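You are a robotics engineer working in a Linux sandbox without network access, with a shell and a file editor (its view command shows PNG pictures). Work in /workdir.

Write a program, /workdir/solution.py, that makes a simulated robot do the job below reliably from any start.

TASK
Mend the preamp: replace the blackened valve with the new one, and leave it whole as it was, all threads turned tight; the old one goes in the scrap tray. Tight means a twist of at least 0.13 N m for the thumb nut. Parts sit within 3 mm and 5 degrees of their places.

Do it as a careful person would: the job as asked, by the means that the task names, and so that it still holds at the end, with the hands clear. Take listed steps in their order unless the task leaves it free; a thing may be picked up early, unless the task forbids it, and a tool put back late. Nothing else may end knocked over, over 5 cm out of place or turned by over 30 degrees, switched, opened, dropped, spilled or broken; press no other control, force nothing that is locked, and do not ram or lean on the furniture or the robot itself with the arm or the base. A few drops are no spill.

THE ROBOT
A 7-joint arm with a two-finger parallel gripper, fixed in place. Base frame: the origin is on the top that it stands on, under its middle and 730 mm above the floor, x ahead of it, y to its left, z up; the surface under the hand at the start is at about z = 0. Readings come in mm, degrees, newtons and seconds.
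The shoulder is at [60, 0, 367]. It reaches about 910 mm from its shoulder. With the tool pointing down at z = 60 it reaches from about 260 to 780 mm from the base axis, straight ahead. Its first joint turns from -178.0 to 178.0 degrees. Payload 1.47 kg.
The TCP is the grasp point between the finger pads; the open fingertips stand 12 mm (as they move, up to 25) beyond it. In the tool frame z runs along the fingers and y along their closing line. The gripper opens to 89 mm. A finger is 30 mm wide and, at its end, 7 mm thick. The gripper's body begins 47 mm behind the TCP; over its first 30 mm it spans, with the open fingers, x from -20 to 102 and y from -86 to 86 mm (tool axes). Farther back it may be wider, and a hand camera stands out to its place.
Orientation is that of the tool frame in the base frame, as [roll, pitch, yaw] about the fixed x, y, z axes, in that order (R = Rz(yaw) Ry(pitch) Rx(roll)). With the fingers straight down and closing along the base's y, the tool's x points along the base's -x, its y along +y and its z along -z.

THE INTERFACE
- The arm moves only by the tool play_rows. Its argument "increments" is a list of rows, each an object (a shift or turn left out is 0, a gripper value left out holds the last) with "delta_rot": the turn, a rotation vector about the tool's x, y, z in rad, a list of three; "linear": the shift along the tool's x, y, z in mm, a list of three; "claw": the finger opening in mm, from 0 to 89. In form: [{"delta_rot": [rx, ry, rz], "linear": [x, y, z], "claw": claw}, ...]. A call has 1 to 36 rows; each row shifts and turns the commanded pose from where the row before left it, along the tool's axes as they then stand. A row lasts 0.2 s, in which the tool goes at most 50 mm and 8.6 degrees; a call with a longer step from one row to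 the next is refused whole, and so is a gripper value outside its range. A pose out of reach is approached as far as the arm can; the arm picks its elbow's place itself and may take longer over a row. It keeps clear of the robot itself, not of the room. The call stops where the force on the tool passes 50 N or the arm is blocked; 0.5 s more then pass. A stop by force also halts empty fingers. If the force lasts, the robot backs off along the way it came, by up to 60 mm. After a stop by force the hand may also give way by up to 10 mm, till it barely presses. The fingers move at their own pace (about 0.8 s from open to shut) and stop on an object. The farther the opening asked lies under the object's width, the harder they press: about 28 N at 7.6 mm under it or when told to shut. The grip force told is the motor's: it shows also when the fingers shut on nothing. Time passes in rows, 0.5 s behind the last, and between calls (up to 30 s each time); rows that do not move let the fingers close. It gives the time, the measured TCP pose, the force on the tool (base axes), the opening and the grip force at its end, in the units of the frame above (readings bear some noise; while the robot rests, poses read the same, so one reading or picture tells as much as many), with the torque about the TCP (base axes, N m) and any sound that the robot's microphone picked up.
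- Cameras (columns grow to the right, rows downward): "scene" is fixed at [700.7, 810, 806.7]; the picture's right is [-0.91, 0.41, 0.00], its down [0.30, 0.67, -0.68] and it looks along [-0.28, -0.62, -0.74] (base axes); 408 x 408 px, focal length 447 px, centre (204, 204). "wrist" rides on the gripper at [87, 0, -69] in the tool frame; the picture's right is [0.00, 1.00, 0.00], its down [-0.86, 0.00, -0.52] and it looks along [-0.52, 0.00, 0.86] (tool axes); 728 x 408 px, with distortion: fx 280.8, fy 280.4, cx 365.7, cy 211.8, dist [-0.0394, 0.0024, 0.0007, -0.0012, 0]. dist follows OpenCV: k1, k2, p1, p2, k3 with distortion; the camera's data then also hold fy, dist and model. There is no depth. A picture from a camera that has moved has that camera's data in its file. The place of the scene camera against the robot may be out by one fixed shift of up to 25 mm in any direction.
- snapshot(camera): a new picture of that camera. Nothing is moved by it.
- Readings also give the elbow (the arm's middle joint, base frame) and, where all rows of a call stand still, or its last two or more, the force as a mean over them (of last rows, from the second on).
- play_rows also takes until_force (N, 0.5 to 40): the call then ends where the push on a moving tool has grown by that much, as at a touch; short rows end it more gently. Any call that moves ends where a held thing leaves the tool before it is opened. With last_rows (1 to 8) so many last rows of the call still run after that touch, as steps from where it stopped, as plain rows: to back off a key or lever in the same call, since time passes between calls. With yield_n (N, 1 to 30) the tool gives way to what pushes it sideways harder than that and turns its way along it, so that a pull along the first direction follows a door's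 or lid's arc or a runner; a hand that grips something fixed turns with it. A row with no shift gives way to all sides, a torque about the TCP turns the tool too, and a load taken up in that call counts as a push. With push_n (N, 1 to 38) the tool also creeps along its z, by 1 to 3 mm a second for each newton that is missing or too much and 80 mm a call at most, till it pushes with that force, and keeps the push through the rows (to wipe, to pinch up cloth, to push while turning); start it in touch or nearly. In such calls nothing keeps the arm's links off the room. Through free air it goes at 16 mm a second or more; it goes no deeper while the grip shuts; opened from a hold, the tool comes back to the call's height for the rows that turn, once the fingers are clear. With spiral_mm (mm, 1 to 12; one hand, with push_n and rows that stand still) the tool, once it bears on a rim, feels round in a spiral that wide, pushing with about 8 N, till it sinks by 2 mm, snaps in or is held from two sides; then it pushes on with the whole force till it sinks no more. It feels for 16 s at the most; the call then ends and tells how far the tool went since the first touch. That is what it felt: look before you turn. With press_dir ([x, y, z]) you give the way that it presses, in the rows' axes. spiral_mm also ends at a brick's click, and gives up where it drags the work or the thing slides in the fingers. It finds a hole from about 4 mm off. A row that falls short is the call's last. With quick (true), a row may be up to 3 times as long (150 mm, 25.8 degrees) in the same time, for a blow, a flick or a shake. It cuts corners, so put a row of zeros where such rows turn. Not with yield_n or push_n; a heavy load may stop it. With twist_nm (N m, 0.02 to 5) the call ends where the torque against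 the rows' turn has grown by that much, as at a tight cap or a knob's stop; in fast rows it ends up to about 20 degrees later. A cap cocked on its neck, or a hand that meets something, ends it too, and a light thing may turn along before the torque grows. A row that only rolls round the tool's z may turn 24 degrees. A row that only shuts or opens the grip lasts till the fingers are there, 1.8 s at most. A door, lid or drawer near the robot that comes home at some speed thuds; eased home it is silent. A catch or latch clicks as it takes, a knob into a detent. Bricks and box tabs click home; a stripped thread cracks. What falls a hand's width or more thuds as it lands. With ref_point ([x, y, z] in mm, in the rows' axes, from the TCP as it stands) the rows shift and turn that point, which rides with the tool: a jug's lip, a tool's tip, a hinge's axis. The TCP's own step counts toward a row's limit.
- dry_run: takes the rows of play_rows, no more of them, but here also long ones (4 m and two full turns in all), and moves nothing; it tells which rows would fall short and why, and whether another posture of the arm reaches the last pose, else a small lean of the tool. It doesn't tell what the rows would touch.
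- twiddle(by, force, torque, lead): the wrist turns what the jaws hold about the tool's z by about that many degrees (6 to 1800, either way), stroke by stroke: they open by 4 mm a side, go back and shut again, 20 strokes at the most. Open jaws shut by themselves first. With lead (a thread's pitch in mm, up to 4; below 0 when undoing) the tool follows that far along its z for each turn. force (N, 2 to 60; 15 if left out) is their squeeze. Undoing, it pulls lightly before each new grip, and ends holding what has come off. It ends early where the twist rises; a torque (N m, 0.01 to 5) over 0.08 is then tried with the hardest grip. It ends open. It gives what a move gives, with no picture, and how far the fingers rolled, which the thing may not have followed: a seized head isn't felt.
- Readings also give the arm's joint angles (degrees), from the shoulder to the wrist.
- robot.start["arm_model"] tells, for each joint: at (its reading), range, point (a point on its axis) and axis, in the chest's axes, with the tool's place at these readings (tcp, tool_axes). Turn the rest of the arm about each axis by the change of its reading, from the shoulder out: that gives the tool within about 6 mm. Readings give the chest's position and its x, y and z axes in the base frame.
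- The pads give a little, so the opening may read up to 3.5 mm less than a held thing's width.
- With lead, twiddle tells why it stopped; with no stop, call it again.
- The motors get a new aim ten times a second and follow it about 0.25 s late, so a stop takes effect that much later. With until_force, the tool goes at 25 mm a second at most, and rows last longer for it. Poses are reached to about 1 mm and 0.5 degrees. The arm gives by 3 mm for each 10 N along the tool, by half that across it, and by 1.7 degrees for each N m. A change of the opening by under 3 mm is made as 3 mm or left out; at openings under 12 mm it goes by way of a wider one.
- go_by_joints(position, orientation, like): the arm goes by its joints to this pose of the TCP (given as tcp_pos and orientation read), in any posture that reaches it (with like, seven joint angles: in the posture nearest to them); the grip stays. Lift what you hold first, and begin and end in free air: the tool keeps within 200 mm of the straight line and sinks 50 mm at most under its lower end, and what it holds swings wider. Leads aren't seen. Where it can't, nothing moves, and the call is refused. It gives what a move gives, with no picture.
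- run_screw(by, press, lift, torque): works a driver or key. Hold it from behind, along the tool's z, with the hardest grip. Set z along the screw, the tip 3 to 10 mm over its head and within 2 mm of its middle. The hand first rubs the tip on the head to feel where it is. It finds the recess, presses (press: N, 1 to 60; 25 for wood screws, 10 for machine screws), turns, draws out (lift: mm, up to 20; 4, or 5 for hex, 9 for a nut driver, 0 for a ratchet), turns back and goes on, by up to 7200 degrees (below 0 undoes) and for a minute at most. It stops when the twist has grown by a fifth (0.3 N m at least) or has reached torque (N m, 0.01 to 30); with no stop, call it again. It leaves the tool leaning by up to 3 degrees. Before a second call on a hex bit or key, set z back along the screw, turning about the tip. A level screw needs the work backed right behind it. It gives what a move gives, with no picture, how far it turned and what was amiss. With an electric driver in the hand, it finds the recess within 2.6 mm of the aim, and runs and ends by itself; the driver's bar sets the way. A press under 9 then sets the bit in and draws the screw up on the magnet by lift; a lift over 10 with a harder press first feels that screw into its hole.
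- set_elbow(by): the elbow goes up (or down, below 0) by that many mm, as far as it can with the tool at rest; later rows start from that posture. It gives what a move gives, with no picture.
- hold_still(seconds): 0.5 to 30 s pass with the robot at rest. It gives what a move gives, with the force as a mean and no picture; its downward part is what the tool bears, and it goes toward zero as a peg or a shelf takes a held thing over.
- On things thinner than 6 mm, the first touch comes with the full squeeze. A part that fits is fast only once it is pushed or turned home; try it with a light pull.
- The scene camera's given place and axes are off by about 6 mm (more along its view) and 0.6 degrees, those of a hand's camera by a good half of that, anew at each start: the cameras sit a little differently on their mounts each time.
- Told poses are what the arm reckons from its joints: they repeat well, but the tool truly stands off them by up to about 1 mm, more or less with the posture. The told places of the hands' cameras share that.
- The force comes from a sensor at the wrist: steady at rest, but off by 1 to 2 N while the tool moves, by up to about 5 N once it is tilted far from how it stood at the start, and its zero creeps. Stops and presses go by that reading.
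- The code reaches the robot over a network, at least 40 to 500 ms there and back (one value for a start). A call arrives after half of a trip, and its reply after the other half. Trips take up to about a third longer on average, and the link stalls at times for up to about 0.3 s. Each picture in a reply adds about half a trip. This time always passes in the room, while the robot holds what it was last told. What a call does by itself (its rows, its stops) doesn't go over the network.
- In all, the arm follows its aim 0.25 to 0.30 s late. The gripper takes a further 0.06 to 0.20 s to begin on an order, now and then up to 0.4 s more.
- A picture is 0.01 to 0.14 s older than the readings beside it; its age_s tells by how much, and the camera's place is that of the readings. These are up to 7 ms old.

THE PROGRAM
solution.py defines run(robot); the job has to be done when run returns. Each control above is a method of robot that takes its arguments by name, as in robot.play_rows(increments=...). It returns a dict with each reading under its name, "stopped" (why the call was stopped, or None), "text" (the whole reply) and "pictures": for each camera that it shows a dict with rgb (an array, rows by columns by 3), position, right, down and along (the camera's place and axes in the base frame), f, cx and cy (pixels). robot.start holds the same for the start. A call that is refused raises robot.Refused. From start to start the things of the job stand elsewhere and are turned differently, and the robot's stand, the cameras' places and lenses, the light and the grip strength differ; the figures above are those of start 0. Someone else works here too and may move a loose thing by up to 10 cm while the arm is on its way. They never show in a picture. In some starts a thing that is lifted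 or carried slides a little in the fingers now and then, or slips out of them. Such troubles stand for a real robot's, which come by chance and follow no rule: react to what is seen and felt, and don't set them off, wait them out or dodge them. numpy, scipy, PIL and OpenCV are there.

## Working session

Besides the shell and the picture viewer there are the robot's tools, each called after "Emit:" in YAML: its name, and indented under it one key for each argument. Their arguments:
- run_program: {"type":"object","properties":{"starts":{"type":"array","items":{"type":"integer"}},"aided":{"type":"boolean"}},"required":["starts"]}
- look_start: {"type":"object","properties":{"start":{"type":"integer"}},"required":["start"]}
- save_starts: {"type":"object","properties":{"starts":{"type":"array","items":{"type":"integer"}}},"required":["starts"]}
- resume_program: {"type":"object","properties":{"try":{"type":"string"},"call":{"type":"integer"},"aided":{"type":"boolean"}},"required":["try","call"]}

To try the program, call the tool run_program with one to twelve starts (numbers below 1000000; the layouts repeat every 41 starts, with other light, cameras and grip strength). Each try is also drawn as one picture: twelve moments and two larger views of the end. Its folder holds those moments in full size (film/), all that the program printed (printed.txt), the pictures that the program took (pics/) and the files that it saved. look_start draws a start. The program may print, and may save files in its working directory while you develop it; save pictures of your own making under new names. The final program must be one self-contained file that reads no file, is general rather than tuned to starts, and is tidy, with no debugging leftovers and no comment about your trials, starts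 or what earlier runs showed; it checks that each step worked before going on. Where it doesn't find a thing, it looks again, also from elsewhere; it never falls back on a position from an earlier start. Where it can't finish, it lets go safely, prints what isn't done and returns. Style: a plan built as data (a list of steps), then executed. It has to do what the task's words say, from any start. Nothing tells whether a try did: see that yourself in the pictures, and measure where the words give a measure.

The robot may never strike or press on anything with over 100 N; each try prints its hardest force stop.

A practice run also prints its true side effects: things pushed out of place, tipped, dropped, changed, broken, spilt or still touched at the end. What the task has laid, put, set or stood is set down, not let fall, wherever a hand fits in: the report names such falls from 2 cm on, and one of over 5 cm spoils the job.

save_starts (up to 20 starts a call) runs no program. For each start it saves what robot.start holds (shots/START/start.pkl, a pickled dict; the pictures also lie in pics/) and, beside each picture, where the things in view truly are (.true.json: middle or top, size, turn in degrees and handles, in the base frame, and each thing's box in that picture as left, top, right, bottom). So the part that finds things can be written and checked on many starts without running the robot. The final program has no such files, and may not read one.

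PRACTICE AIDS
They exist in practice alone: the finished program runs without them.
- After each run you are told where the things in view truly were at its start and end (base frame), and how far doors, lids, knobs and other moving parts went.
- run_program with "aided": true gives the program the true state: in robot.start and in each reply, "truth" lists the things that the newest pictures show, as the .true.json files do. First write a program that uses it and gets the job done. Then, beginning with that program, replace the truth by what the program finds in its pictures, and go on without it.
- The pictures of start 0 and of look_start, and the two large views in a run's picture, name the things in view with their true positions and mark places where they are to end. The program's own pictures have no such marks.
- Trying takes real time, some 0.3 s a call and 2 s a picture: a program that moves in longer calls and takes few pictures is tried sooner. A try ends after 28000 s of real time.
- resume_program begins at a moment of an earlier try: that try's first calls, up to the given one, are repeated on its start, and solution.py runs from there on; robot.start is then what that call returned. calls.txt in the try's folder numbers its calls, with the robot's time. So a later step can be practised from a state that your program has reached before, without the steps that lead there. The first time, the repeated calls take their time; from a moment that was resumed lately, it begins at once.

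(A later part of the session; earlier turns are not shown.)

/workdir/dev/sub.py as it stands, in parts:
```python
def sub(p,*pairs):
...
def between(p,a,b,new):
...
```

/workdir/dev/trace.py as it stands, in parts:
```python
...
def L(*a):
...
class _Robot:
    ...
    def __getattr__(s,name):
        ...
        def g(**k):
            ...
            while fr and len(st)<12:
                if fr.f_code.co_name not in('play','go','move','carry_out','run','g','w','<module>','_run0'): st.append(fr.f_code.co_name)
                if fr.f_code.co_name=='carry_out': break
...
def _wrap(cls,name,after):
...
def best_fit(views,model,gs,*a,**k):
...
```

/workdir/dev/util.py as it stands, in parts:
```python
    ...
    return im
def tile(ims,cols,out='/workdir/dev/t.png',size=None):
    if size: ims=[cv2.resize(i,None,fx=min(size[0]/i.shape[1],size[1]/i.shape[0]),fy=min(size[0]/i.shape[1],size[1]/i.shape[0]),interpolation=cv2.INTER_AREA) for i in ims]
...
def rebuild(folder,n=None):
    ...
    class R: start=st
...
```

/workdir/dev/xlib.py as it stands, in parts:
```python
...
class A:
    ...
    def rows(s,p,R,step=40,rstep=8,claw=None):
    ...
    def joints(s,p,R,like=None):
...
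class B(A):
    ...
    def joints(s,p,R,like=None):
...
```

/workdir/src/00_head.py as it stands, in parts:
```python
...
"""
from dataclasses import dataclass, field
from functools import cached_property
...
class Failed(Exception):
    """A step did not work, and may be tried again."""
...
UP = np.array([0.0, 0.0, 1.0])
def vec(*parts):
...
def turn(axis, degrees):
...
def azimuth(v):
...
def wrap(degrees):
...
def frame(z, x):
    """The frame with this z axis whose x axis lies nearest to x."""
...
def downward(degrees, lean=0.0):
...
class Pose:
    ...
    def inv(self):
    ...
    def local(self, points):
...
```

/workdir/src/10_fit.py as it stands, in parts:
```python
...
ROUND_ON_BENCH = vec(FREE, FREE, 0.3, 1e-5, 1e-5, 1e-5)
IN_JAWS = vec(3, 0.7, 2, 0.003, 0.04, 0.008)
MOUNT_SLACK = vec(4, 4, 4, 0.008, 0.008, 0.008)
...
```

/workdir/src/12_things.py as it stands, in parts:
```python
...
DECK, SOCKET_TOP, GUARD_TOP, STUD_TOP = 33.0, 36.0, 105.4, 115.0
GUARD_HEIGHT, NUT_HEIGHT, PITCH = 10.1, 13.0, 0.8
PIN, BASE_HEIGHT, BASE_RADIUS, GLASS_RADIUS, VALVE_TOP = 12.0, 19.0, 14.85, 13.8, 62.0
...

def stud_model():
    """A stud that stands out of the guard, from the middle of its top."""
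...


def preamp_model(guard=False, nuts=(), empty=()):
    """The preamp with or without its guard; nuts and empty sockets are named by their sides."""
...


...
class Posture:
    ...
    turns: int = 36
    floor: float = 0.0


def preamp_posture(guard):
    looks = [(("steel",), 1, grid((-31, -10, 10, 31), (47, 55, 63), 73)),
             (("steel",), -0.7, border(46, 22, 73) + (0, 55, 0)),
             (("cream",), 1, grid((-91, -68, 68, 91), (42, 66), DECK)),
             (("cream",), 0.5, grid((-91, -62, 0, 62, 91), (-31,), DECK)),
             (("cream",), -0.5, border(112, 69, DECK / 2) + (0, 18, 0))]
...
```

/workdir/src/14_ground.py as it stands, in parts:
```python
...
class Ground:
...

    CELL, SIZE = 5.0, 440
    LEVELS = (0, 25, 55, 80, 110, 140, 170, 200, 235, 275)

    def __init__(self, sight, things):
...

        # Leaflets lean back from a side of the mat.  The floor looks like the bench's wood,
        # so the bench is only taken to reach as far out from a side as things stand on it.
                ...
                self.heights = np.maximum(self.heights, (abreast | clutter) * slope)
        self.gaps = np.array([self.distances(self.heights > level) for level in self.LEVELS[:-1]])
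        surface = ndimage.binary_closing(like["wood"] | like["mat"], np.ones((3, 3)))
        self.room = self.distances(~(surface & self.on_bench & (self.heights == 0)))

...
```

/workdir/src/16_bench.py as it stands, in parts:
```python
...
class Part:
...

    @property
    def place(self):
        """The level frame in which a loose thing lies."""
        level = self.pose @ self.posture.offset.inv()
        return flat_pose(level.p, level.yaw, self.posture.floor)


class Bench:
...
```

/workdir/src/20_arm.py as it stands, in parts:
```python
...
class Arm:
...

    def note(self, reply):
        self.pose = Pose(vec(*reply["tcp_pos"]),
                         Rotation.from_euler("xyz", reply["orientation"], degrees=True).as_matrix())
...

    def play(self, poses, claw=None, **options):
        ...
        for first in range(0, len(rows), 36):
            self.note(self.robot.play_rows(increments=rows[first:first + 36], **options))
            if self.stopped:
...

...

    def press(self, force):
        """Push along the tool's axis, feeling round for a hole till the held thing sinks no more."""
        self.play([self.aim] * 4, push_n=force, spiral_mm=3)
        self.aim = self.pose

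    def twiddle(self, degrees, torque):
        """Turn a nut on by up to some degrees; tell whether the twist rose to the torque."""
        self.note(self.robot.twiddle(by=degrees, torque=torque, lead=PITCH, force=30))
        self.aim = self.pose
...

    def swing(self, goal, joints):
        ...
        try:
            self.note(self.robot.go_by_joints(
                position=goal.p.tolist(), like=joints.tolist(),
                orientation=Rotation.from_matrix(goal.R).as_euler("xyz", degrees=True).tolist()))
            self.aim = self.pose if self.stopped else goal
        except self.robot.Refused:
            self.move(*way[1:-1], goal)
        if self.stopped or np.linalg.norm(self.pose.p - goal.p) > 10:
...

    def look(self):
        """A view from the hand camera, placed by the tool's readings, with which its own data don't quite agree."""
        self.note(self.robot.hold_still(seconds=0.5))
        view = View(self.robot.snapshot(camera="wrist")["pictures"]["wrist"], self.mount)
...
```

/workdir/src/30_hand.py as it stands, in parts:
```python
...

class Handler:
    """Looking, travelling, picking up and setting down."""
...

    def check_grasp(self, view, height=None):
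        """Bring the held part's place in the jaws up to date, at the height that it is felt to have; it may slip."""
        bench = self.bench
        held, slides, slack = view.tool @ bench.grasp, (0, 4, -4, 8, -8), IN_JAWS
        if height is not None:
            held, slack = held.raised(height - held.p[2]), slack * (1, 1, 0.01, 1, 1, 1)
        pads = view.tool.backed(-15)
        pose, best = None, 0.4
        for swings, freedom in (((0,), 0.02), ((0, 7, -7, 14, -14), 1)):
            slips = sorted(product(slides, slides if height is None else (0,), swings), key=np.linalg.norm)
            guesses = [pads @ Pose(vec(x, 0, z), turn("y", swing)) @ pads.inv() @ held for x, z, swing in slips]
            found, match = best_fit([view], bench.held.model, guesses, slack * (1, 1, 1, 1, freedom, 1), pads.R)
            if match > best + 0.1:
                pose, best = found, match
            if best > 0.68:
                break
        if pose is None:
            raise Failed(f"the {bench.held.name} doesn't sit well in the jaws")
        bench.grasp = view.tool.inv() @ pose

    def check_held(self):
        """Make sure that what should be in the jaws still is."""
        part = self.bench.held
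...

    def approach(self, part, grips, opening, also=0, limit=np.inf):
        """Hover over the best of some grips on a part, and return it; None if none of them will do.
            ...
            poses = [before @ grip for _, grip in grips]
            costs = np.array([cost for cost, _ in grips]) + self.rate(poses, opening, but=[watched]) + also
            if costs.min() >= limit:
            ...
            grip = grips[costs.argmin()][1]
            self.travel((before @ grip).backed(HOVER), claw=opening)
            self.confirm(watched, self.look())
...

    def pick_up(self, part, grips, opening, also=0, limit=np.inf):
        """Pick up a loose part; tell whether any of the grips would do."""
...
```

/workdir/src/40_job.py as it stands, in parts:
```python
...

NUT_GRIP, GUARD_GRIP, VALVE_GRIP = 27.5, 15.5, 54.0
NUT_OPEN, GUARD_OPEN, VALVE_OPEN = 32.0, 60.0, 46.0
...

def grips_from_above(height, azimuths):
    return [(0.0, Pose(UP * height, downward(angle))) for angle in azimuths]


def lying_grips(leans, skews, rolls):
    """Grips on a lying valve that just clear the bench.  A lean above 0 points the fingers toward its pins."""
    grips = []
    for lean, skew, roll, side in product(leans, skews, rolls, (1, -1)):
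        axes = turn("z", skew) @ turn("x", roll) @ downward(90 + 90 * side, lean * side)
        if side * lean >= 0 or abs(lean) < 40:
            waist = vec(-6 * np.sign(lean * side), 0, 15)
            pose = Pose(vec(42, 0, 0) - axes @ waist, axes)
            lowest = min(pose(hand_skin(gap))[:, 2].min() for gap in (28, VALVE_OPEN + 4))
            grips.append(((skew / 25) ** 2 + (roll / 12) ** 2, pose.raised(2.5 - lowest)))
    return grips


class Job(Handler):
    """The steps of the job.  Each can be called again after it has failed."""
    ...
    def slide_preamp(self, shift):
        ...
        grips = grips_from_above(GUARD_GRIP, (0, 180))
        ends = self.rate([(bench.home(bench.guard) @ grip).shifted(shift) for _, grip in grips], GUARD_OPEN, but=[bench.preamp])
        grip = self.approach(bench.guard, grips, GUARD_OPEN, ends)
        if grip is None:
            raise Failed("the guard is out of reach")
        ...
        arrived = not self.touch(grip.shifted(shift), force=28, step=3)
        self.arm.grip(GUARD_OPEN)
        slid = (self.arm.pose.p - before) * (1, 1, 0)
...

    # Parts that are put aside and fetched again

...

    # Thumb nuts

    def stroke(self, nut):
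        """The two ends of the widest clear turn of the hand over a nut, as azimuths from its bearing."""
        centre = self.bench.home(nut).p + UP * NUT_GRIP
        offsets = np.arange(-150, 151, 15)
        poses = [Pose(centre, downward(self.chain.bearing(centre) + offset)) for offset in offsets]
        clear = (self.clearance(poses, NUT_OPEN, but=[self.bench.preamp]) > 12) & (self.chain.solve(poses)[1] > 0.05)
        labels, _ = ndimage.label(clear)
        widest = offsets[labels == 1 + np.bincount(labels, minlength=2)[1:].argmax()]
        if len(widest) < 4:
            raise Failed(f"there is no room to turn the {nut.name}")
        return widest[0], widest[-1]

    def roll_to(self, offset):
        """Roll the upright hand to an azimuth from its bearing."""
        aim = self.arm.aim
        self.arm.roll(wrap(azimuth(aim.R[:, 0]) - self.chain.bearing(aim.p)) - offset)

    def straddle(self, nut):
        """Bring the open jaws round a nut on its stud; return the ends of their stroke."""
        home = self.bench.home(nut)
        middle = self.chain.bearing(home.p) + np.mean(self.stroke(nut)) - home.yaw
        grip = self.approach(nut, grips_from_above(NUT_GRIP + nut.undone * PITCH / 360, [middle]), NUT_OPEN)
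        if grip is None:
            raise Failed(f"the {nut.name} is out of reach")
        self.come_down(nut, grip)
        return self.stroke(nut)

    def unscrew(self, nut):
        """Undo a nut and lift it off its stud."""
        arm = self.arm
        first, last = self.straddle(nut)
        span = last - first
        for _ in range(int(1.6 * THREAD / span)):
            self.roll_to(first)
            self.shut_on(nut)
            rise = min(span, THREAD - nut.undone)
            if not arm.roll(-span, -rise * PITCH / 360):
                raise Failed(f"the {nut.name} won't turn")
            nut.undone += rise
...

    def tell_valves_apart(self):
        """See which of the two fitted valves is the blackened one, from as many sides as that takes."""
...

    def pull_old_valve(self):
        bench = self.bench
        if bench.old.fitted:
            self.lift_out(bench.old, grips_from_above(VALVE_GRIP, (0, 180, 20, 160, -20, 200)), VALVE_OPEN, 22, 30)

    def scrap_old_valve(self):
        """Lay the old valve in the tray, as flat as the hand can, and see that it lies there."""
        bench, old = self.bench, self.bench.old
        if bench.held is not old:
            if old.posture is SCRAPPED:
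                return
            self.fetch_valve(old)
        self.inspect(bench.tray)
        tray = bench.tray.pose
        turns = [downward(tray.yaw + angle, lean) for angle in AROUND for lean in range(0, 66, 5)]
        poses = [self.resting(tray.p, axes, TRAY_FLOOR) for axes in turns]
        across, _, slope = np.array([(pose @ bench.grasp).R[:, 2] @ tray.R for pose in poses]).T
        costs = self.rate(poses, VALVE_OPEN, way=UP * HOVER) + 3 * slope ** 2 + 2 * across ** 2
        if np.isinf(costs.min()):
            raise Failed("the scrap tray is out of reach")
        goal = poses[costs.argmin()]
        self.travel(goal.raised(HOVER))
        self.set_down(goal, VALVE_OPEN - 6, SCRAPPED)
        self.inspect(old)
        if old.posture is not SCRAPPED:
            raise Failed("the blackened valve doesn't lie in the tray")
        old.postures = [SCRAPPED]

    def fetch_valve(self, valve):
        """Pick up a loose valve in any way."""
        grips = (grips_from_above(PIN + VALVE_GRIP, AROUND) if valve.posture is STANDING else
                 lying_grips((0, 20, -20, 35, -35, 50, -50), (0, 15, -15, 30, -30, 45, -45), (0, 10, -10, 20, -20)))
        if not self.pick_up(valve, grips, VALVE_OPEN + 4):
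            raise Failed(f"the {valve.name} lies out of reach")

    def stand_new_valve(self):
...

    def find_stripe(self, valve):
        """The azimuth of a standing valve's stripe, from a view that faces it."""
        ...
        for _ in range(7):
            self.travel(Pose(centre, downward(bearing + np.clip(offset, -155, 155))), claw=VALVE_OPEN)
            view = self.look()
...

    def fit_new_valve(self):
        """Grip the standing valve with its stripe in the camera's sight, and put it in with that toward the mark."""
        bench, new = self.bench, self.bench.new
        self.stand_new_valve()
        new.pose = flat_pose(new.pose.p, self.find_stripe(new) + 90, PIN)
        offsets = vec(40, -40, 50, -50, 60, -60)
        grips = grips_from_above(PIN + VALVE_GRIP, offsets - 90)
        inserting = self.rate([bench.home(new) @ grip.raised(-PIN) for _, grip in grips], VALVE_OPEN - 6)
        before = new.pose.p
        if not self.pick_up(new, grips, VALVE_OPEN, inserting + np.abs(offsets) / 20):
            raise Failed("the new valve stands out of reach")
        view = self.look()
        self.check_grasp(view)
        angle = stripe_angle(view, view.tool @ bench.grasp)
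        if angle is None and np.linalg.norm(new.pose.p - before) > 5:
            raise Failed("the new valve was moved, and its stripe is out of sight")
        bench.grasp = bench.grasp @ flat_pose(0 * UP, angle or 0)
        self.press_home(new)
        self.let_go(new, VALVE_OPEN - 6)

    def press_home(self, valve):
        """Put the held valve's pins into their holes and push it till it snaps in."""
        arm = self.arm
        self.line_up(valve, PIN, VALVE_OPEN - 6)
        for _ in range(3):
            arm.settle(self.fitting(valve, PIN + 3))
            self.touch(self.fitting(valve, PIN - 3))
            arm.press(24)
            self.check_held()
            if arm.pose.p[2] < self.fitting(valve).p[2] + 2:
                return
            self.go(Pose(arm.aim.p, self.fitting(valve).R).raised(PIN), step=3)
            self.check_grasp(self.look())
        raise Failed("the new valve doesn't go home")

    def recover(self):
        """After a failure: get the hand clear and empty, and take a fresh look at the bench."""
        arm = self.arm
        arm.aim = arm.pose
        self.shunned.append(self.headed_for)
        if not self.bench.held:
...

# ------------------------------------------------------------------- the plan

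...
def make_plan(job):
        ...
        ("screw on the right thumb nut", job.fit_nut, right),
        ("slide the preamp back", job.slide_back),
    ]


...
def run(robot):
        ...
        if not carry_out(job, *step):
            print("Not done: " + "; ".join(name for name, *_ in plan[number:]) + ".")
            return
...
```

```bash
cd /workdir; cat > /tmp/e3.py <<'E'
import sys; sys.path.insert(0,'/workdir/dev')
from sub import *
# ground
between('src/14_ground.py','        # Leaflets lean back','        self.gaps = ','''        # Leaflets lean back from one side of the mat, and the bench's working room lies across from them.
        # The floor looks like the bench's wood, so elsewhere the bench counts only as far as things stand on it.
        mat = self.cells[self.largest(like["mat"]).ravel()]
        middle, (length, width), angle = cv2.minAreaRect(mat[:, :2].astype(np.float32))
        feet = np.vstack([mat] + [pose(model.skin(60)) for model, pose in things])
        sides, reaches = [], np.zeros(4)
        for quarter, (ahead, aside) in enumerate([(length, width), (width, length)] * 2):
            side = flat_pose(middle, angle + 90 * quarter) @ Pose(vec(ahead / 2, 0, 0))
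            beyond, along, _ = self.mapped(side.local(self.cells).T)
            abreast = np.abs(along) < aside / 2 + 15
            sides.append(beyond)
            reaches[quarter] = max(reaches[quarter], side.local(feet)[:, 0].max() + 20)
            if (like["paper"] & clutter)[abreast & (np.abs(beyond - 150) < 150)].mean() > 0.25:
                foot = min((d for d in range(-80, 0, 5) if clutter[abreast & (np.abs(beyond - d) < 5)].mean() > 0.45),
                           default=0)
                slope = np.clip(1.45 * (beyond - foot) + 10, 0, 270)
                self.heights = np.maximum(self.heights, (abreast | clutter) * slope)
                reaches[quarter - 2] = max(reaches[quarter - 2], self.WORKING_ROOM)
        on_bench = np.all(np.array(sides) < reaches[:, None, None], 0)
''')
sub('src/14_ground.py','surface & self.on_bench &','surface & on_bench &','CELL, SIZE = 5.0, 440','CELL, SIZE, WORKING_ROOM = 5.0, 440, 200.0')
sub('src/16_bench.py','''    @property
    def place(self):''','''    @property
    def opening(self):
        """How far the jaws open for it."""
        return self.width + 16

    @property
    def place(self):''')
# arm
sub('src/20_arm.py','''    def note(self, reply):
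''','''    def call(self, control, **arguments):
        try:
            self.note(control(**arguments))
        except self.robot.Refused as refusal:
            raise Failed(f"the robot refused: {refusal}") from None

    def note(self, reply):
''','self.note(self.robot.play_rows(increments=rows[first:first + 36], **options))','self.call(self.robot.play_rows, increments=rows[first:first + 36], **options)',
'self.note(self.robot.twiddle(by=degrees, torque=torque, lead=PITCH, force=30))','self.call(self.robot.twiddle, by=degrees, torque=torque, lead=PITCH, force=30)',
'self.note(self.robot.hold_still(seconds=0.5))','self.call(self.robot.hold_still, seconds=0.5)',
'''            self.note(self.robot.go_by_joints(
                position=goal.p.tolist(), like=joints.tolist(),
                orientation=Rotation.from_matrix(goal.R).as_euler("xyz", degrees=True).tolist()))
''','''            self.call(self.robot.go_by_joints, position=goal.p.tolist(), like=joints.tolist(),
                      orientation=Rotation.from_matrix(goal.R).as_euler("xyz", degrees=True).tolist())
''','''        except self.robot.Refused:
            self.move''','''        except Failed:
            self.move''','''    def press(self, force):
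        """Push along the tool's axis, feeling round for a hole till the held thing sinks no more."""
        self.play([self.aim] * 4, push_n=force, spiral_mm=3)
''','''    def feel_round(self):
        """Bear lightly along the tool's axis, and feel round for a hole till the held thing sinks into it."""
        self.play([self.aim] * 4, push_n=8, spiral_mm=3)
''')
# hand
between('src/30_hand.py','    def check_grasp(self','    def check_held(','''    def check_grasp(self, view, height=None):
        """Bring the held part's place in the jaws up to date, at the height that it is felt to have; it may slip."""
        bench = self.bench
        held, slides, slack = view.tool @ bench.grasp, (0, 4, -4, 8, -8), IN_JAWS
        if height is not None:
            held, slack = held.raised(height - held.p[2]), slack * (1, 1, 0.01, 1, 1, 1)
        pads = view.tool.backed(-15)

        def slipped(swings, freedom):
            slips = sorted(product(slides, slides if height is None else (0,), swings), key=np.linalg.norm)
            guesses = [pads @ Pose(vec(x, 0, z), turn("y", swing)) @ pads.inv() @ held for x, z, swing in slips]
            return best_fit([view], bench.held.model, guesses, slack * (1, 1, 1, 1, freedom, 1), pads.R)

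        pose, match = slipped((0,), 0.02)
        if match < 0.65:
            swung = slipped((0, 7, -7, 14, -14), 1)
            pose, match = swung if swung[1] > 0.8 else (pose, match)
        if match < 0.45:
            raise Failed(f"the {bench.held.name} doesn't sit well in the jaws")
        bench.grasp = view.tool.inv() @ pose

''')
sub('src/30_hand.py','def approach(self, part, grips, opening, also=0, limit=np.inf):','def approach(self, part, grips, also=0, limit=np.inf):',
'self.rate(poses, opening, but=[watched]) + also','self.rate(poses, part.opening, but=[watched]) + also',
'.backed(HOVER), claw=opening)','.backed(HOVER), claw=part.opening)')
between('src/30_hand.py','    def pick_up(self',None,'''    def pick_up(self, part, grips, also=0, limit=np.inf):
        """Pick up a loose part; tell whether any of the grips would do."""
        grip = self.approach(part, grips, also, limit)
        if grip is None:
            return False
        self.close_on(part, grip)
        self.hold(part, part.pose)
        self.go(grip.raised(10), step=5)
        self.go(grip.backed(HOVER))
        return True

    def seize(self, part):
        """Pick up a loose part in any way."""
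        leans = (0, 18, -18, 35, -35)
        if part.posture is NUT_FLAT:
            grips = low_grips(part, (0,), AROUND, leans, (0,))
        elif part.posture is GUARD_FLAT:
            grips = low_grips(part, (0, 25, -25, 50, -50), (0, 180), leans, (0, 12, -12))
        elif part.posture is STANDING:
            grips = [(abs(lean) / 40, Pose(UP * 48, downward(angle, lean)).backed(18))
                     for angle, lean in product(AROUND, leans)]
        else:
            skews = [end + skew for end in (0, 180) for skew in range(-45, 46, 15)]
            grips = low_grips(part, (42,), skews, leans, (0, 10, -10, 20, -20))
        if not self.pick_up(part, grips):
            raise Failed(f"the {part.name} lies out of reach")

    def fetch(self, part, grips, also=0):
        """Pick up a loose part by one of some grips; if it lies badly for all of them, first lay it elsewhere."""
        costs = np.array([cost for cost, _ in grips]) + also
        if self.pick_up(part, grips, also, limit=costs.min() + 2):
            return
        self.seize(part)
        self.put_aside(grips[costs.argmin()][1])
        if not self.pick_up(part, grips, also):
            raise Failed(f"the {part.name} lies out of reach")

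    # Setting down

    def resting(self, spot, axes, floor=0.0):
        """The tool pose with these axes at which the held part just rests on a floor, with its middle over a spot."""
        load = self.load() @ axes.T
        middle = (load.min(0) + load.max(0)) / 2
        return Pose(vec(spot[0] - middle[0], spot[1] - middle[1], floor - load[:, 2].min()), axes)

    def free_places(self, turns, count=250):
        """Some tool poses, each with one of these axes, that set the held part on roomy bare bench, and their costs."""
        bench, opening = self.bench, self.bench.held.opening
        span = np.arange(-900, 900, 15)
        spots = grid(span, span, 0)
        spots = spots[(bench.ground.room_at(spots) > 20) & (np.abs(self.chain.radius(spots) - 490) < 180)]
        fingers = grid((-15, 15), (-opening / 2 - 8, opening / 2 + 8), 20)
        options = []
        for axes in turns:
            over = self.resting(0 * UP, axes)
            feet = spots[:, None] + over(np.vstack([self.load()[::3], fingers])) * (1, 1, 0) + UP * 5
            room = np.minimum(bench.ground.room_at(feet), bench.distance(feet)).min(1)
            costs = 4 * np.maximum(1 - room / 40, 0) ** 2 + np.linalg.norm(spots - bench.preamp.pose.p, axis=1) / 1000
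            if bench.new in bench.loose():
                costs += np.maximum(1 - np.linalg.norm(feet - bench.new.pose.p, axis=2).min(1) / 130, 0)
            best = np.argsort(costs)[:count // len(turns)]
            options += [(costs[i], over.shifted(spots[i])) for i in best if room[i] > 6]
        if not options:
            raise Failed(f"there is no room to set the {bench.held.name} down")
        costs, poses = zip(*options)
        return poses, costs + self.rate(poses, opening, self.load(), way=UP * HOVER)

    def release(self, posture):
        """Let go of the held part where it rests, and draw back from it."""
        arm, bench = self.arm, self.bench
        self.go(arm.aim.raised(0.5))
        part, bench.held = bench.held, None
        part.pose, part.posture = arm.pose @ bench.grasp, posture
        arm.grip(part.opening)
        arm.go(arm.aim.backed(HOVER), step=15)

    def set_down(self, goal, posture):
        """Lower the held part from above a tool pose till it rests, and let go of it."""
        if self.touch(goal.raised(9), force=5, step=5) or not self.touch(goal.raised(-9)):
            self.go(goal.raised(HOVER))
            raise Failed(f"the {self.bench.held.name} doesn't come to rest where it should")
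        self.release(posture)

    def put_aside(self, next_grip=None):
        """Set whatever is held on the bare bench, if need be where a next grip on it is easy."""
        bench, part = self.bench, self.bench.held
        if not part:
            return
        posture, axes = part.postures[0], bench.grasp.R.T
        if STANDING in part.postures:
            if -bench.grasp.R[2, 2] > np.cos(np.radians(45)):
                posture = STANDING
            else:
                axes = frame(vec(1, 0, 0), UP) @ frame(bench.grasp.R[:, 2], -UP).T
        poses, costs = self.free_places([turn("z", angle) @ axes for angle in AROUND])
        if next_grip:
            costs += self.rate([posture.place(pose @ bench.grasp) @ next_grip for pose in poses], part.opening)
        if np.isinf(costs.min()):
            raise Failed(f"there is no room to set the {part.name} down")
        goal = poses[costs.argmin()]
        self.travel(goal.raised(HOVER))
        like, seen = Sight([self.look()], bench.wood).each(BENCH, goal(self.load()) * (1, 1, 0))
        if (seen - like).sum() > 0.4 * seen.sum() + 3:
            raise Failed(f"the place for the {part.name} isn't free")
        self.set_down(goal, posture)


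''')
sub('src/30_hand.py','''class Handler:''','''def grips_from_above(height, azimuths):
    return [(0.0, Pose(UP * height, downward(angle))) for angle in azimuths]


def low_grips(part, stations, azimuths, leans, rolls):
    """Grips, at some stations along a low part's x, with which the hand just clears the bench."""
    hands = np.vstack([hand_skin(gap) for gap in (part.width, part.opening)])
    grips = []
    for station, angle, lean, roll in product(stations, azimuths, leans, rolls):
        axes = turn("z", angle) @ turn("x", roll) @ downward(0, lean)
        pose = Pose(vec(station, 0, 0) - axes @ vec(-6 * np.sign(lean), 0, 15), axes)
        skew = 0 if part.posture is NUT_FLAT else wrap(2 * angle) / 2
        cost = (skew / 25) ** 2 + (roll / 12) ** 2 + ((station - stations[0]) / 35) ** 2 + abs(lean - leans[0]) / 60
        grips.append((cost, pose.raised(2.5 - pose(hands)[:, 2].min())))
    return grips


class Handler:''')
sub('src/12_things.py','''    floor: float = 0.0

''','''    floor: float = 0.0

    def place(self, pose):
        """The level frame in which a thing at this pose lies."""
        level = pose @ self.offset.inv()
        return flat_pose(level.p, level.yaw, self.floor)

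''')
sub('src/16_bench.py','''        """The level frame in which a loose thing lies."""
        level = self.pose @ self.posture.offset.inv()
        return flat_pose(level.p, level.yaw, self.posture.floor)
''','''        return self.posture.place(self.pose)
''')
# job
between('src/40_job.py','NUT_GRIP, GUARD_GRIP','class Job(','''NUT_GRIP, GUARD_GRIP, VALVE_GRIP = 27.5, 15.5, 54.0  # the TCP's height over each part's origin
THREAD = 2180.0  # how far a nut turns from tight till it is free
TIGHT = 0.22  # N m
UPRIGHT_REACH = 715.0


''')
sub('src/40_job.py','''        ends = self.rate([(bench.home(bench.guard) @ grip).shifted(shift) for _, grip in grips], GUARD_OPEN, but=[bench.preamp])
        grip = self.approach(bench.guard, grips, GUARD_OPEN, ends)
''','''        ends = [(bench.home(bench.guard) @ grip).shifted(shift) for _, grip in grips]
        grip = self.approach(bench.guard, grips, self.rate(ends, bench.guard.opening, but=[bench.preamp]))
''','self.arm.grip(GUARD_OPEN)','self.arm.grip(bench.guard.opening)')
between('src/40_job.py','    # Parts that are put aside','    def tell_valves_apart','''    # Thumb nuts

    def stroke(self, nut):
        """The two ends of the widest clear turn of the hand over a nut, as azimuths from its bearing."""
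        centre = self.bench.home(nut).p + UP * NUT_GRIP
        offsets = np.arange(-150, 151, 15)
        poses = [Pose(centre, downward(self.chain.bearing(centre) + offset)) for offset in offsets]
        clear = (self.clearance(poses, nut.opening, but=[self.bench.preamp]) > 12) & (self.chain.solve(poses)[1] > 0.05)
        labels, _ = ndimage.label(clear)
        widest = offsets[labels == 1 + np.bincount(labels, minlength=2)[1:].argmax()]
        if len(widest) < 4:
            raise Failed(f"there is no room to turn the {nut.name}")
        return widest[0], widest[-1]

    def nut_grip(self, nut, offset):
        """The grip on a nut on its stud, in its home, with the hand at an azimuth from its bearing."""
        home = self.bench.home(nut)
        return Pose(UP * (NUT_GRIP + nut.undone * PITCH / 360), downward(self.chain.bearing(home.p) + offset - home.yaw))

    def straddle(self, nut):
        """Bring the open jaws round a nut on its stud; return the ends of their stroke."""
        grip = self.approach(nut, [(0, self.nut_grip(nut, np.mean(self.stroke(nut))))])
        if grip is None:
            raise Failed(f"the {nut.name} is out of reach")
        self.come_down(nut, grip)
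        return self.stroke(nut)

    def roll_to(self, nut, offset):
        """Roll the open jaws round a nut to an azimuth from its bearing."""
        aim = self.arm.aim
        self.arm.roll(wrap(azimuth(aim.R[:, 0]) - self.chain.bearing(aim.p)) - offset)
        self.arm.settle(self.bench.home(nut) @ self.nut_grip(nut, offset))

    def unscrew(self, nut):
        """Undo a nut and lift it off its stud."""
        arm = self.arm
        first, last = self.straddle(nut)
        span = last - first
        for _ in range(int(1.6 * THREAD / span)):
            self.roll_to(nut, first)
            self.shut_on(nut)
            rise = min(span, THREAD - nut.undone)
            if not arm.roll(-span, -rise * PITCH / 360):
                raise Failed(f"the {nut.name} won't turn")
            nut.undone += rise
            if nut.undone > THREAD - 50:
                seat, before = arm.aim, arm.force[2]
                arm.go(seat.raised(4), step=2, rest=2)
                if arm.force[2] > before - 4:
                    self.hold(nut, arm.pose @ Pose(vec(0, 0, NUT_GRIP), turn("x", 180)))
                    self.go(seat.raised(8), step=2)
                    self.go(seat.raised(30), step=10)
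                    return
                arm.go(seat)
            arm.grip(nut.opening)
        raise Failed(f"the {nut.name} doesn't come off")

    def remove_nut(self, nut):
        if nut.fitted:
            self.unscrew(nut)
        self.put_aside()

    def screw_down(self, nut):
        """Run a nut down its thread and turn it tight."""
        arm = self.arm
        first, last = self.straddle(nut)
        span = last - first
        for _ in range(int(1.6 * THREAD / span)):
            self.roll_to(nut, last)
            self.shut_on(nut)
            if nut.undone > THREAD - 700:
                arm.go(arm.aim.raised(-1.2))
            drop = min(span, nut.undone)
            snug = not arm.roll(span, drop * PITCH / 360, twist_nm=0.1)
            arm.grip(nut.opening)
            if snug:
                break
            nut.undone -= drop
        else:
            raise Failed(f"the {nut.name} doesn't take its thread")
        self.roll_to(nut, (first + last) / 2)
        if not any(arm.twiddle(40, TIGHT) for _ in range(3)):
            raise Failed(f"the {nut.name} doesn't get tight")
        arm.grip(nut.opening)
        arm.go(arm.aim.raised(HOVER))

    def fit_nut(self, nut):
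        bench = self.bench
        if not nut.fitted:
            self.fetch(nut, grips_from_above(NUT_GRIP, AROUND))
            bearing = self.chain.bearing(bench.home(nut).p)
            across = sorted(wrap(bench.preamp.pose.yaw + vec(90, -90) - bearing), key=abs)
            self.line_up(nut, STUD_TOP - GUARD_TOP, bearing + np.clip(across, *self.stroke(nut)))
            self.sink(nut, STUD_TOP - GUARD_TOP, 3.5, feel=True)
            nut.undone = THREAD
            self.let_go(nut)
        self.screw_down(nut)
        nut.undone = np.clip(self.height_over_home(nut) * 360 / PITCH, 0, THREAD)
        if nut.undone > THREAD / 2:
            self.unscrew(nut)
            raise Failed(f"the {nut.name} bound before it was down")

    # Taking parts out of the preamp and seating them in it

    def lift_out(self, part, grips, height, force):
        """Grip a fitted part and draw it straight up."""
        grip = self.approach(part, grips)
        if grip is None:
            raise Failed(f"the {part.name} is out of reach")
        self.close_on(part, grip)
        home = self.bench.home(part)
        if self.arm.touch(grip.raised(height), force) and not self.arm.lost:
            self.arm.go(grip)
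            raise Failed(f"the {part.name} is stuck")
        self.hold(part, home.raised(height))
        self.check_held()
        self.go(grip.raised(height + 25))

    def seating_costs(self, part, grips, floor):
        """What it costs to seat a part with each of some grips on it, for which its origin is this high."""
        poses = [self.bench.home(part) @ grip.raised(-floor) for _, grip in grips]
        return self.rate(poses, part.opening, but=[self.bench.preamp])

    def fitting(self, part, height=0.0):
        """The tool pose that has the held part at a height over its home."""
        return self.bench.home(part).raised(height) @ self.bench.grasp.inv()

    def line_up(self, part, rim, azimuths=()):
        """Bring the held part just over the rim of its home; a round one with the hand at one of some azimuths.

        It is first set on the rim a little aside: the height felt there lets a picture tell just how it is held.
        """
        arm, bench = self.arm, self.bench
        spins = [azimuth(self.fitting(part).R[:, 0]) - angle for angle in azimuths] or [0]
        grasps = [bench.grasp @ flat_pose(0 * UP, spin) for spin in spins]
        costs = self.rate([bench.home(part) @ grasp.inv() for grasp in grasps], part.opening, but=[bench.preamp])
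        if np.isinf(costs.min()):
            raise Failed(f"the place of the {part.name} is out of reach")
        bench.grasp = grasps[(costs + 0.2 * np.arange(len(costs))).argmin()]
        for _ in range(3):
            before = bench.preamp.pose
            self.travel(self.fitting(part, rim + 25))
            view = self.look()
            self.check_grasp(view)
            self.confirm(bench.preamp, view)
            if np.linalg.norm(bench.preamp.pose.p - before.p) < 12:
                break
        for offset in (3.5, -4.5) if part is bench.guard else (2.2, -3):
            aside = self.fitting(part, rim).shifted(offset * arm.aim.R[:, 1])
            self.go(aside.raised(10), step=5)
            if self.touch(aside.raised(-5)):
                self.check_grasp(self.look(), bench.home(part).p[2] + rim)
                self.go(arm.aim.raised(3))
                return
            self.go(aside.raised(10), step=5)
        raise Failed(f"the {part.name} meets no rim")

    def sink(self, part, rim, enough, feel=False):
        """Lower a part that is lined up till it has sunk enough below the rim, lifting it for each new try."""
        arm, bench = self.arm, self.bench
        for attempt, miss in enumerate([*np.zeros((3, 3)), *circle(0.7, 0, 5), *circle(1.4, 0, 6)]):
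            goal = self.fitting(part, rim).shifted(miss)
            arm.settle(goal.raised(3))
            self.touch(goal.raised(-enough - 7), force=4)
            if 0.5 < goal.p[2] - arm.pose.p[2] < enough:
                self.touch(goal.raised(-enough - 7), force=8)
            if feel and attempt and goal.p[2] - arm.pose.p[2] < 2:
                arm.feel_round()
                self.check_held()
            sunk = goal.p[2] - arm.pose.p[2]
            if sunk > enough:
                return
            view = self.look()
            if sunk < 0.5:
                self.check_grasp(view, bench.home(part).p[2] + rim)
            if attempt:
                self.confirm(bench.preamp, view)
            self.go(arm.aim.raised(3 + max(sunk, 0)))
        raise Failed(f"the {part.name} doesn't go into its place")

    def let_go(self, part):
        """Leave the held part fitted."""
        self.release(part.posture)
        self.bench.set_fitted(part, True)

    def height_over_home(self, part):
        """How far a fitted part stands over its home, as seen from where the hand is."""
        view = self.look()
        self.confirm(self.bench.preamp, view)
        home = self.bench.home(part)
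        pose, match = best_fit([view], part.model, [home.raised(z) for z in (0, 2.5, 5)], AT_HOME)
        if match < 0.5:
            raise Failed(f"the {part.name} is not to be seen in its place")
        return pose.p[2] - home.p[2]

    # The guard

    def remove_guard(self):
        if self.bench.guard.fitted:
            self.lift_out(self.bench.guard, grips_from_above(GUARD_GRIP, (0, 180)), 16, 12)
        self.put_aside()

    def fit_guard(self):
        guard = self.bench.guard
        if not guard.fitted:
            grips = grips_from_above(GUARD_HEIGHT + GUARD_GRIP, (0, 180))
            self.fetch(guard, grips, self.seating_costs(guard, grips, GUARD_HEIGHT))
            self.line_up(guard, GUARD_RIM)
            self.sink(guard, GUARD_RIM, GUARD_RIM - 2)
            self.let_go(guard)

    # The valves

''')
between('src/40_job.py','    def pull_old_valve(','    def find_stripe(','''    def pull_old_valve(self):
        if self.bench.old.fitted:
            self.lift_out(self.bench.old, grips_from_above(VALVE_GRIP, (0, 180, 20, 160, -20, 200)), 22, 30)

    def scrap_old_valve(self):
        """Lay the old valve in the tray, as flat as the hand can, and see that it lies there."""
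        bench, old = self.bench, self.bench.old
        if bench.held is not old and old.posture is not SCRAPPED:
            self.seize(old)
        if bench.held:
            self.inspect(bench.tray)
            tray = bench.tray.pose
            turns = [downward(tray.yaw + angle, lean) for angle in AROUND for lean in range(0, 66, 5)]
            poses = [self.resting(tray.p, axes, TRAY_FLOOR) for axes in turns]
            across, _, slope = np.array([(pose @ bench.grasp).R[:, 2] @ tray.R for pose in poses]).T
            costs = self.rate(poses, old.opening, way=UP * HOVER) + 3 * slope ** 2 + 2 * across ** 2
            if np.isinf(costs.min()):
                raise Failed("the scrap tray is out of reach")
            goal = poses[costs.argmin()]
            self.travel(goal.raised(HOVER))
            self.set_down(goal, SCRAPPED)
        self.inspect(old)
        if old.posture is not SCRAPPED:
            raise Failed("the blackened valve doesn't lie in the tray")
        old.postures = [SCRAPPED]

    def stand_up(self, valve):
        """Stand a valve on its pins, so that it can be gripped from above."""
        self.inspect(valve)
        if valve.posture is not STANDING:
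            self.fetch(valve, low_grips(valve, (42,), 180 + vec(0, 10, -10, 20, -20, 30, -30), (55, 60, 51), (0,)))
            self.check_grasp(self.look())
            self.put_aside()

''')
sub('src/40_job.py','claw=VALVE_OPEN)','claw=valve.opening)')
between('src/40_job.py','    def fit_new_valve(','# ------------------------------------------------------------------- the plan','''    def fit_new_valve(self):
        """Grip the standing valve with its stripe in the camera's sight, and put it in with that toward the mark."""
        bench, new = self.bench, self.bench.new
        self.stand_up(new)
        new.pose = stood = flat_pose(new.pose.p, self.find_stripe(new) + 90, PIN)
        offsets = vec(40, -40, 50, -50, 60, -60)
        grips = grips_from_above(PIN + VALVE_GRIP, offsets - 90)
        self.fetch(new, grips, self.seating_costs(new, grips, PIN) + np.abs(offsets) / 20)
        view = self.look()
        self.check_grasp(view)
        angle = stripe_angle(view, view.tool @ bench.grasp)
        if np.linalg.norm(new.pose.p - stood.p) > 5 or abs(angle or 0) > 10:
            raise Failed("the new valve has been turned since its stripe was seen")
        self.line_up(new, PIN)
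        for _ in range(3):
            self.sink(new, PIN, 0.7)
            self.touch(self.fitting(new, -9), force=26)
            if self.arm.pose.p[2] < self.fitting(new).p[2] + 1.5:
                return self.let_go(new)
            self.go(self.fitting(new, PIN + 3), step=3)
        raise Failed("the new valve doesn't go home")

    # Ending and recovering

    def look_over(self):
        """See that the preamp is whole and that the old valve lies in the tray, and leave the hand clear."""
        self.inspect(self.bench.old)
        self.inspect(self.bench.preamp)
        self.go(self.chain.overhead(self.arm.aim, 330))

    def get_clear(self):
        """Get the hand away from whatever it is at."""
        arm = self.arm
        arm.aim = arm.pose
        if not self.bench.held and arm.gap < 70:
            arm.grip(max(arm.gap + 14, 30))
        if arm.aim.p[2] < CRUISE - HOVER:
            self.touch(arm.aim.backed(HOVER), force=15, step=5)

    def recover(self):
        """After a failure: get the hand clear and empty, and take a fresh look at the bench."""
        self.shunned.append(self.headed_for)
        self.get_clear()
        self.survey()
        self.put_aside()

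    def give_up(self):
        """Leave the hand empty and clear, lowering what it holds onto whatever is below if there is no better place."""
        with suppress(Failed):
            self.get_clear()
            self.put_aside()
        with suppress(Failed):
            if self.bench.held and self.touch(self.arm.aim.raised(15 - self.arm.aim.p[2]), step=5):
                self.release(self.bench.held.posture)
            self.go(self.chain.overhead(self.arm.aim, 330))


''')
sub('src/40_job.py','''job.slide_back),
''','''job.slide_back),
        ("look the work over", job.look_over),
''','''            print("Not done''','''            job.give_up()
            print("Not done''')
sub('src/00_head.py','from dataclasses','from contextlib import suppress\nfrom dataclasses')
sub('src/10_fit.py','IN_JAWS = ','AT_HOME = vec(0.4, 0.4, 5, 1e-5, 1e-5, 1e-5)\nIN_JAWS = ')
sub('src/12_things.py','GUARD_HEIGHT, NUT_HEIGHT, PITCH = 10.1, 13.0, 0.8','GUARD_HEIGHT, GUARD_RIM, NUT_HEIGHT, PITCH = 10.1, 12.0, 13.0, 0.8')
between('src/12_things.py','def stud_model','def preamp_model','')
E
python /tmp/e3.py; sed -i "s/('play','go','move',/('play','go','move','call',/" dev/trace.py; cat >> dev/trace.py <<'E'
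_wrap(Job,'height_over_home',lambda s,r,*a:L('   height',float(r)))
E
dev/mk.sh 3; python -m pyflakes solution.py 2>/dev/null | head; grep -n '_OPEN' src/*.py; cat > dev/q2.py <<'E'
exec(open('/workdir/dev/util.py').read())
J=rebuild('034_start5',153); b=J.bench; print(b.held and b.held.name)
b.held=b.guard; b.guard.fitted=False; b.grasp=Pose(vec(0,0,15.5),turn('x',180))
P,c=J.free_places([turn('z',a)@b.grasp.R.T for a in AROUND]); print(P[c.argmin()].p,c.min())
import time
K=rebuild('034_start7'); g=K.bench.guard; t=time.time()
G=low_grips(g,(0,25,-25,50,-50),(0,180),(0,18,-18,35,-35),(0,12,-12)); c=np.array([c for c,_ in G])+K.rate([g.place@x for _,x in G],g.opening,but=[g]); print(c.min(),G[c.argmin()][1].p,G[c.argmin()][1].R[:,2],time.time()-t)
K=rebuild('034_start2'); g=K.bench.nuts[0]; print(g.pose.p)
G=low_grips(g,(0,),AROUND,(0,18,-18,35,-35),(0,)); c=np.array([c for c,_ in G])+K.rate([g.place@x for _,x in G],g.opening,but=[g]); print(c.min(),G[c.argmin()][1].p,G[c.argmin()][1].R[:,2])
v=K.bench.new; v.posture=LYING; print(low_grips(v,(42,),(180,),(55,),(0,))[0][1])
E
python dev/q2.py
```

```text
None
[435.  375.   25.6] 0.7114422233671602
2.1155740461828074 [50.    0.   25.94] [ 0.  0. -1.] 0.25934576988220215
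[421.66 233.52   0.05]
2.5663865800281416 [-1.03  0.28 30.91] [-0.3   0.08 -0.95]
Pose(p=array([50.85, -0.  , 29.01]), R=array([[-0.57,  0.  , -0.82],
       [ 0.  ,  1.  ,  0.  ],
       [ 0.82,  0.  , -0.57]]))
```

```bash
cd /workdir && ls && wc -l src/*.py && ls dev && ls tries 2>/dev/null | tail -5; cat dev/mk.sh; cat dev/st
```

```text
dev
pics
runs
shots
solution.py
src
start0
  130 src/00_head.py
  348 src/10_fit.py
  243 src/12_things.py
   83 src/14_ground.py
  108 src/16_bench.py
  188 src/20_arm.py
  359 src/30_hand.py
  465 src/40_job.py
 1924 total
c1.py
collect.py
ctx
g1.py
geo0.py
geo1.pkl
geo1.py
k1.py
m0.png
m12.png
m24.png
m36.png
mk.sh
mont.py
mounts.pkl
p1.py
p2.py
q1.py
q2.py
q3.py
q4.py
q5.py
reach.py
s1.py
st
sub.py
t.png
t1.py
t2.png
tile.py
tr
trace.py
util.py
v1.py
v2.py
v3.py
v4.py
v5.py
xlib.py
#!/bin/bash
# mk.sh [tries] [extra files]
cd /workdir && T=${1:-4}; shift; cat src/*.py dev/trace.py "$@" | sed "s/^TRIES = 4/TRIES = $T/" > solution.py && python -c "import ast;ast.parse(open('/workdir/solution.py').read())"
#!/usr/bin/env python3
import sys,glob,re
for f in sorted(glob.glob(f'/workdir/runs/{sys.argv[1]}_start*/trace.txt'),key=lambda s:int(re.search(r'start(\d+)',s)[1])):
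    out=[];step=''
    for l in open(f):
        if l.startswith('=='): step=l[3:].strip(); out.append('|')
        m=re.search(r'touch<(line_up|sink|press_home) +\{.until_force.: ([\d.]+)\} \[[^\]]*, ([\d.]+)\]',l)
        if m: out.append(m[1][0]+m[3])
        m=re.search(r'twiddle.*rolled: ([-\d.]+)',l)
        if m: out.append('tw'+m[1].split('.')[0]+('!' if 'rose' in l else ''))
        if 'FAILED' in l: out.append('F')
        if 'heard' in l: out.append(l.split('heard: ')[1].split()[0])
    print(re.search(r'start\d+',f)[0],re.sub(r'(\| )+','| ',' '.join(out)))
```

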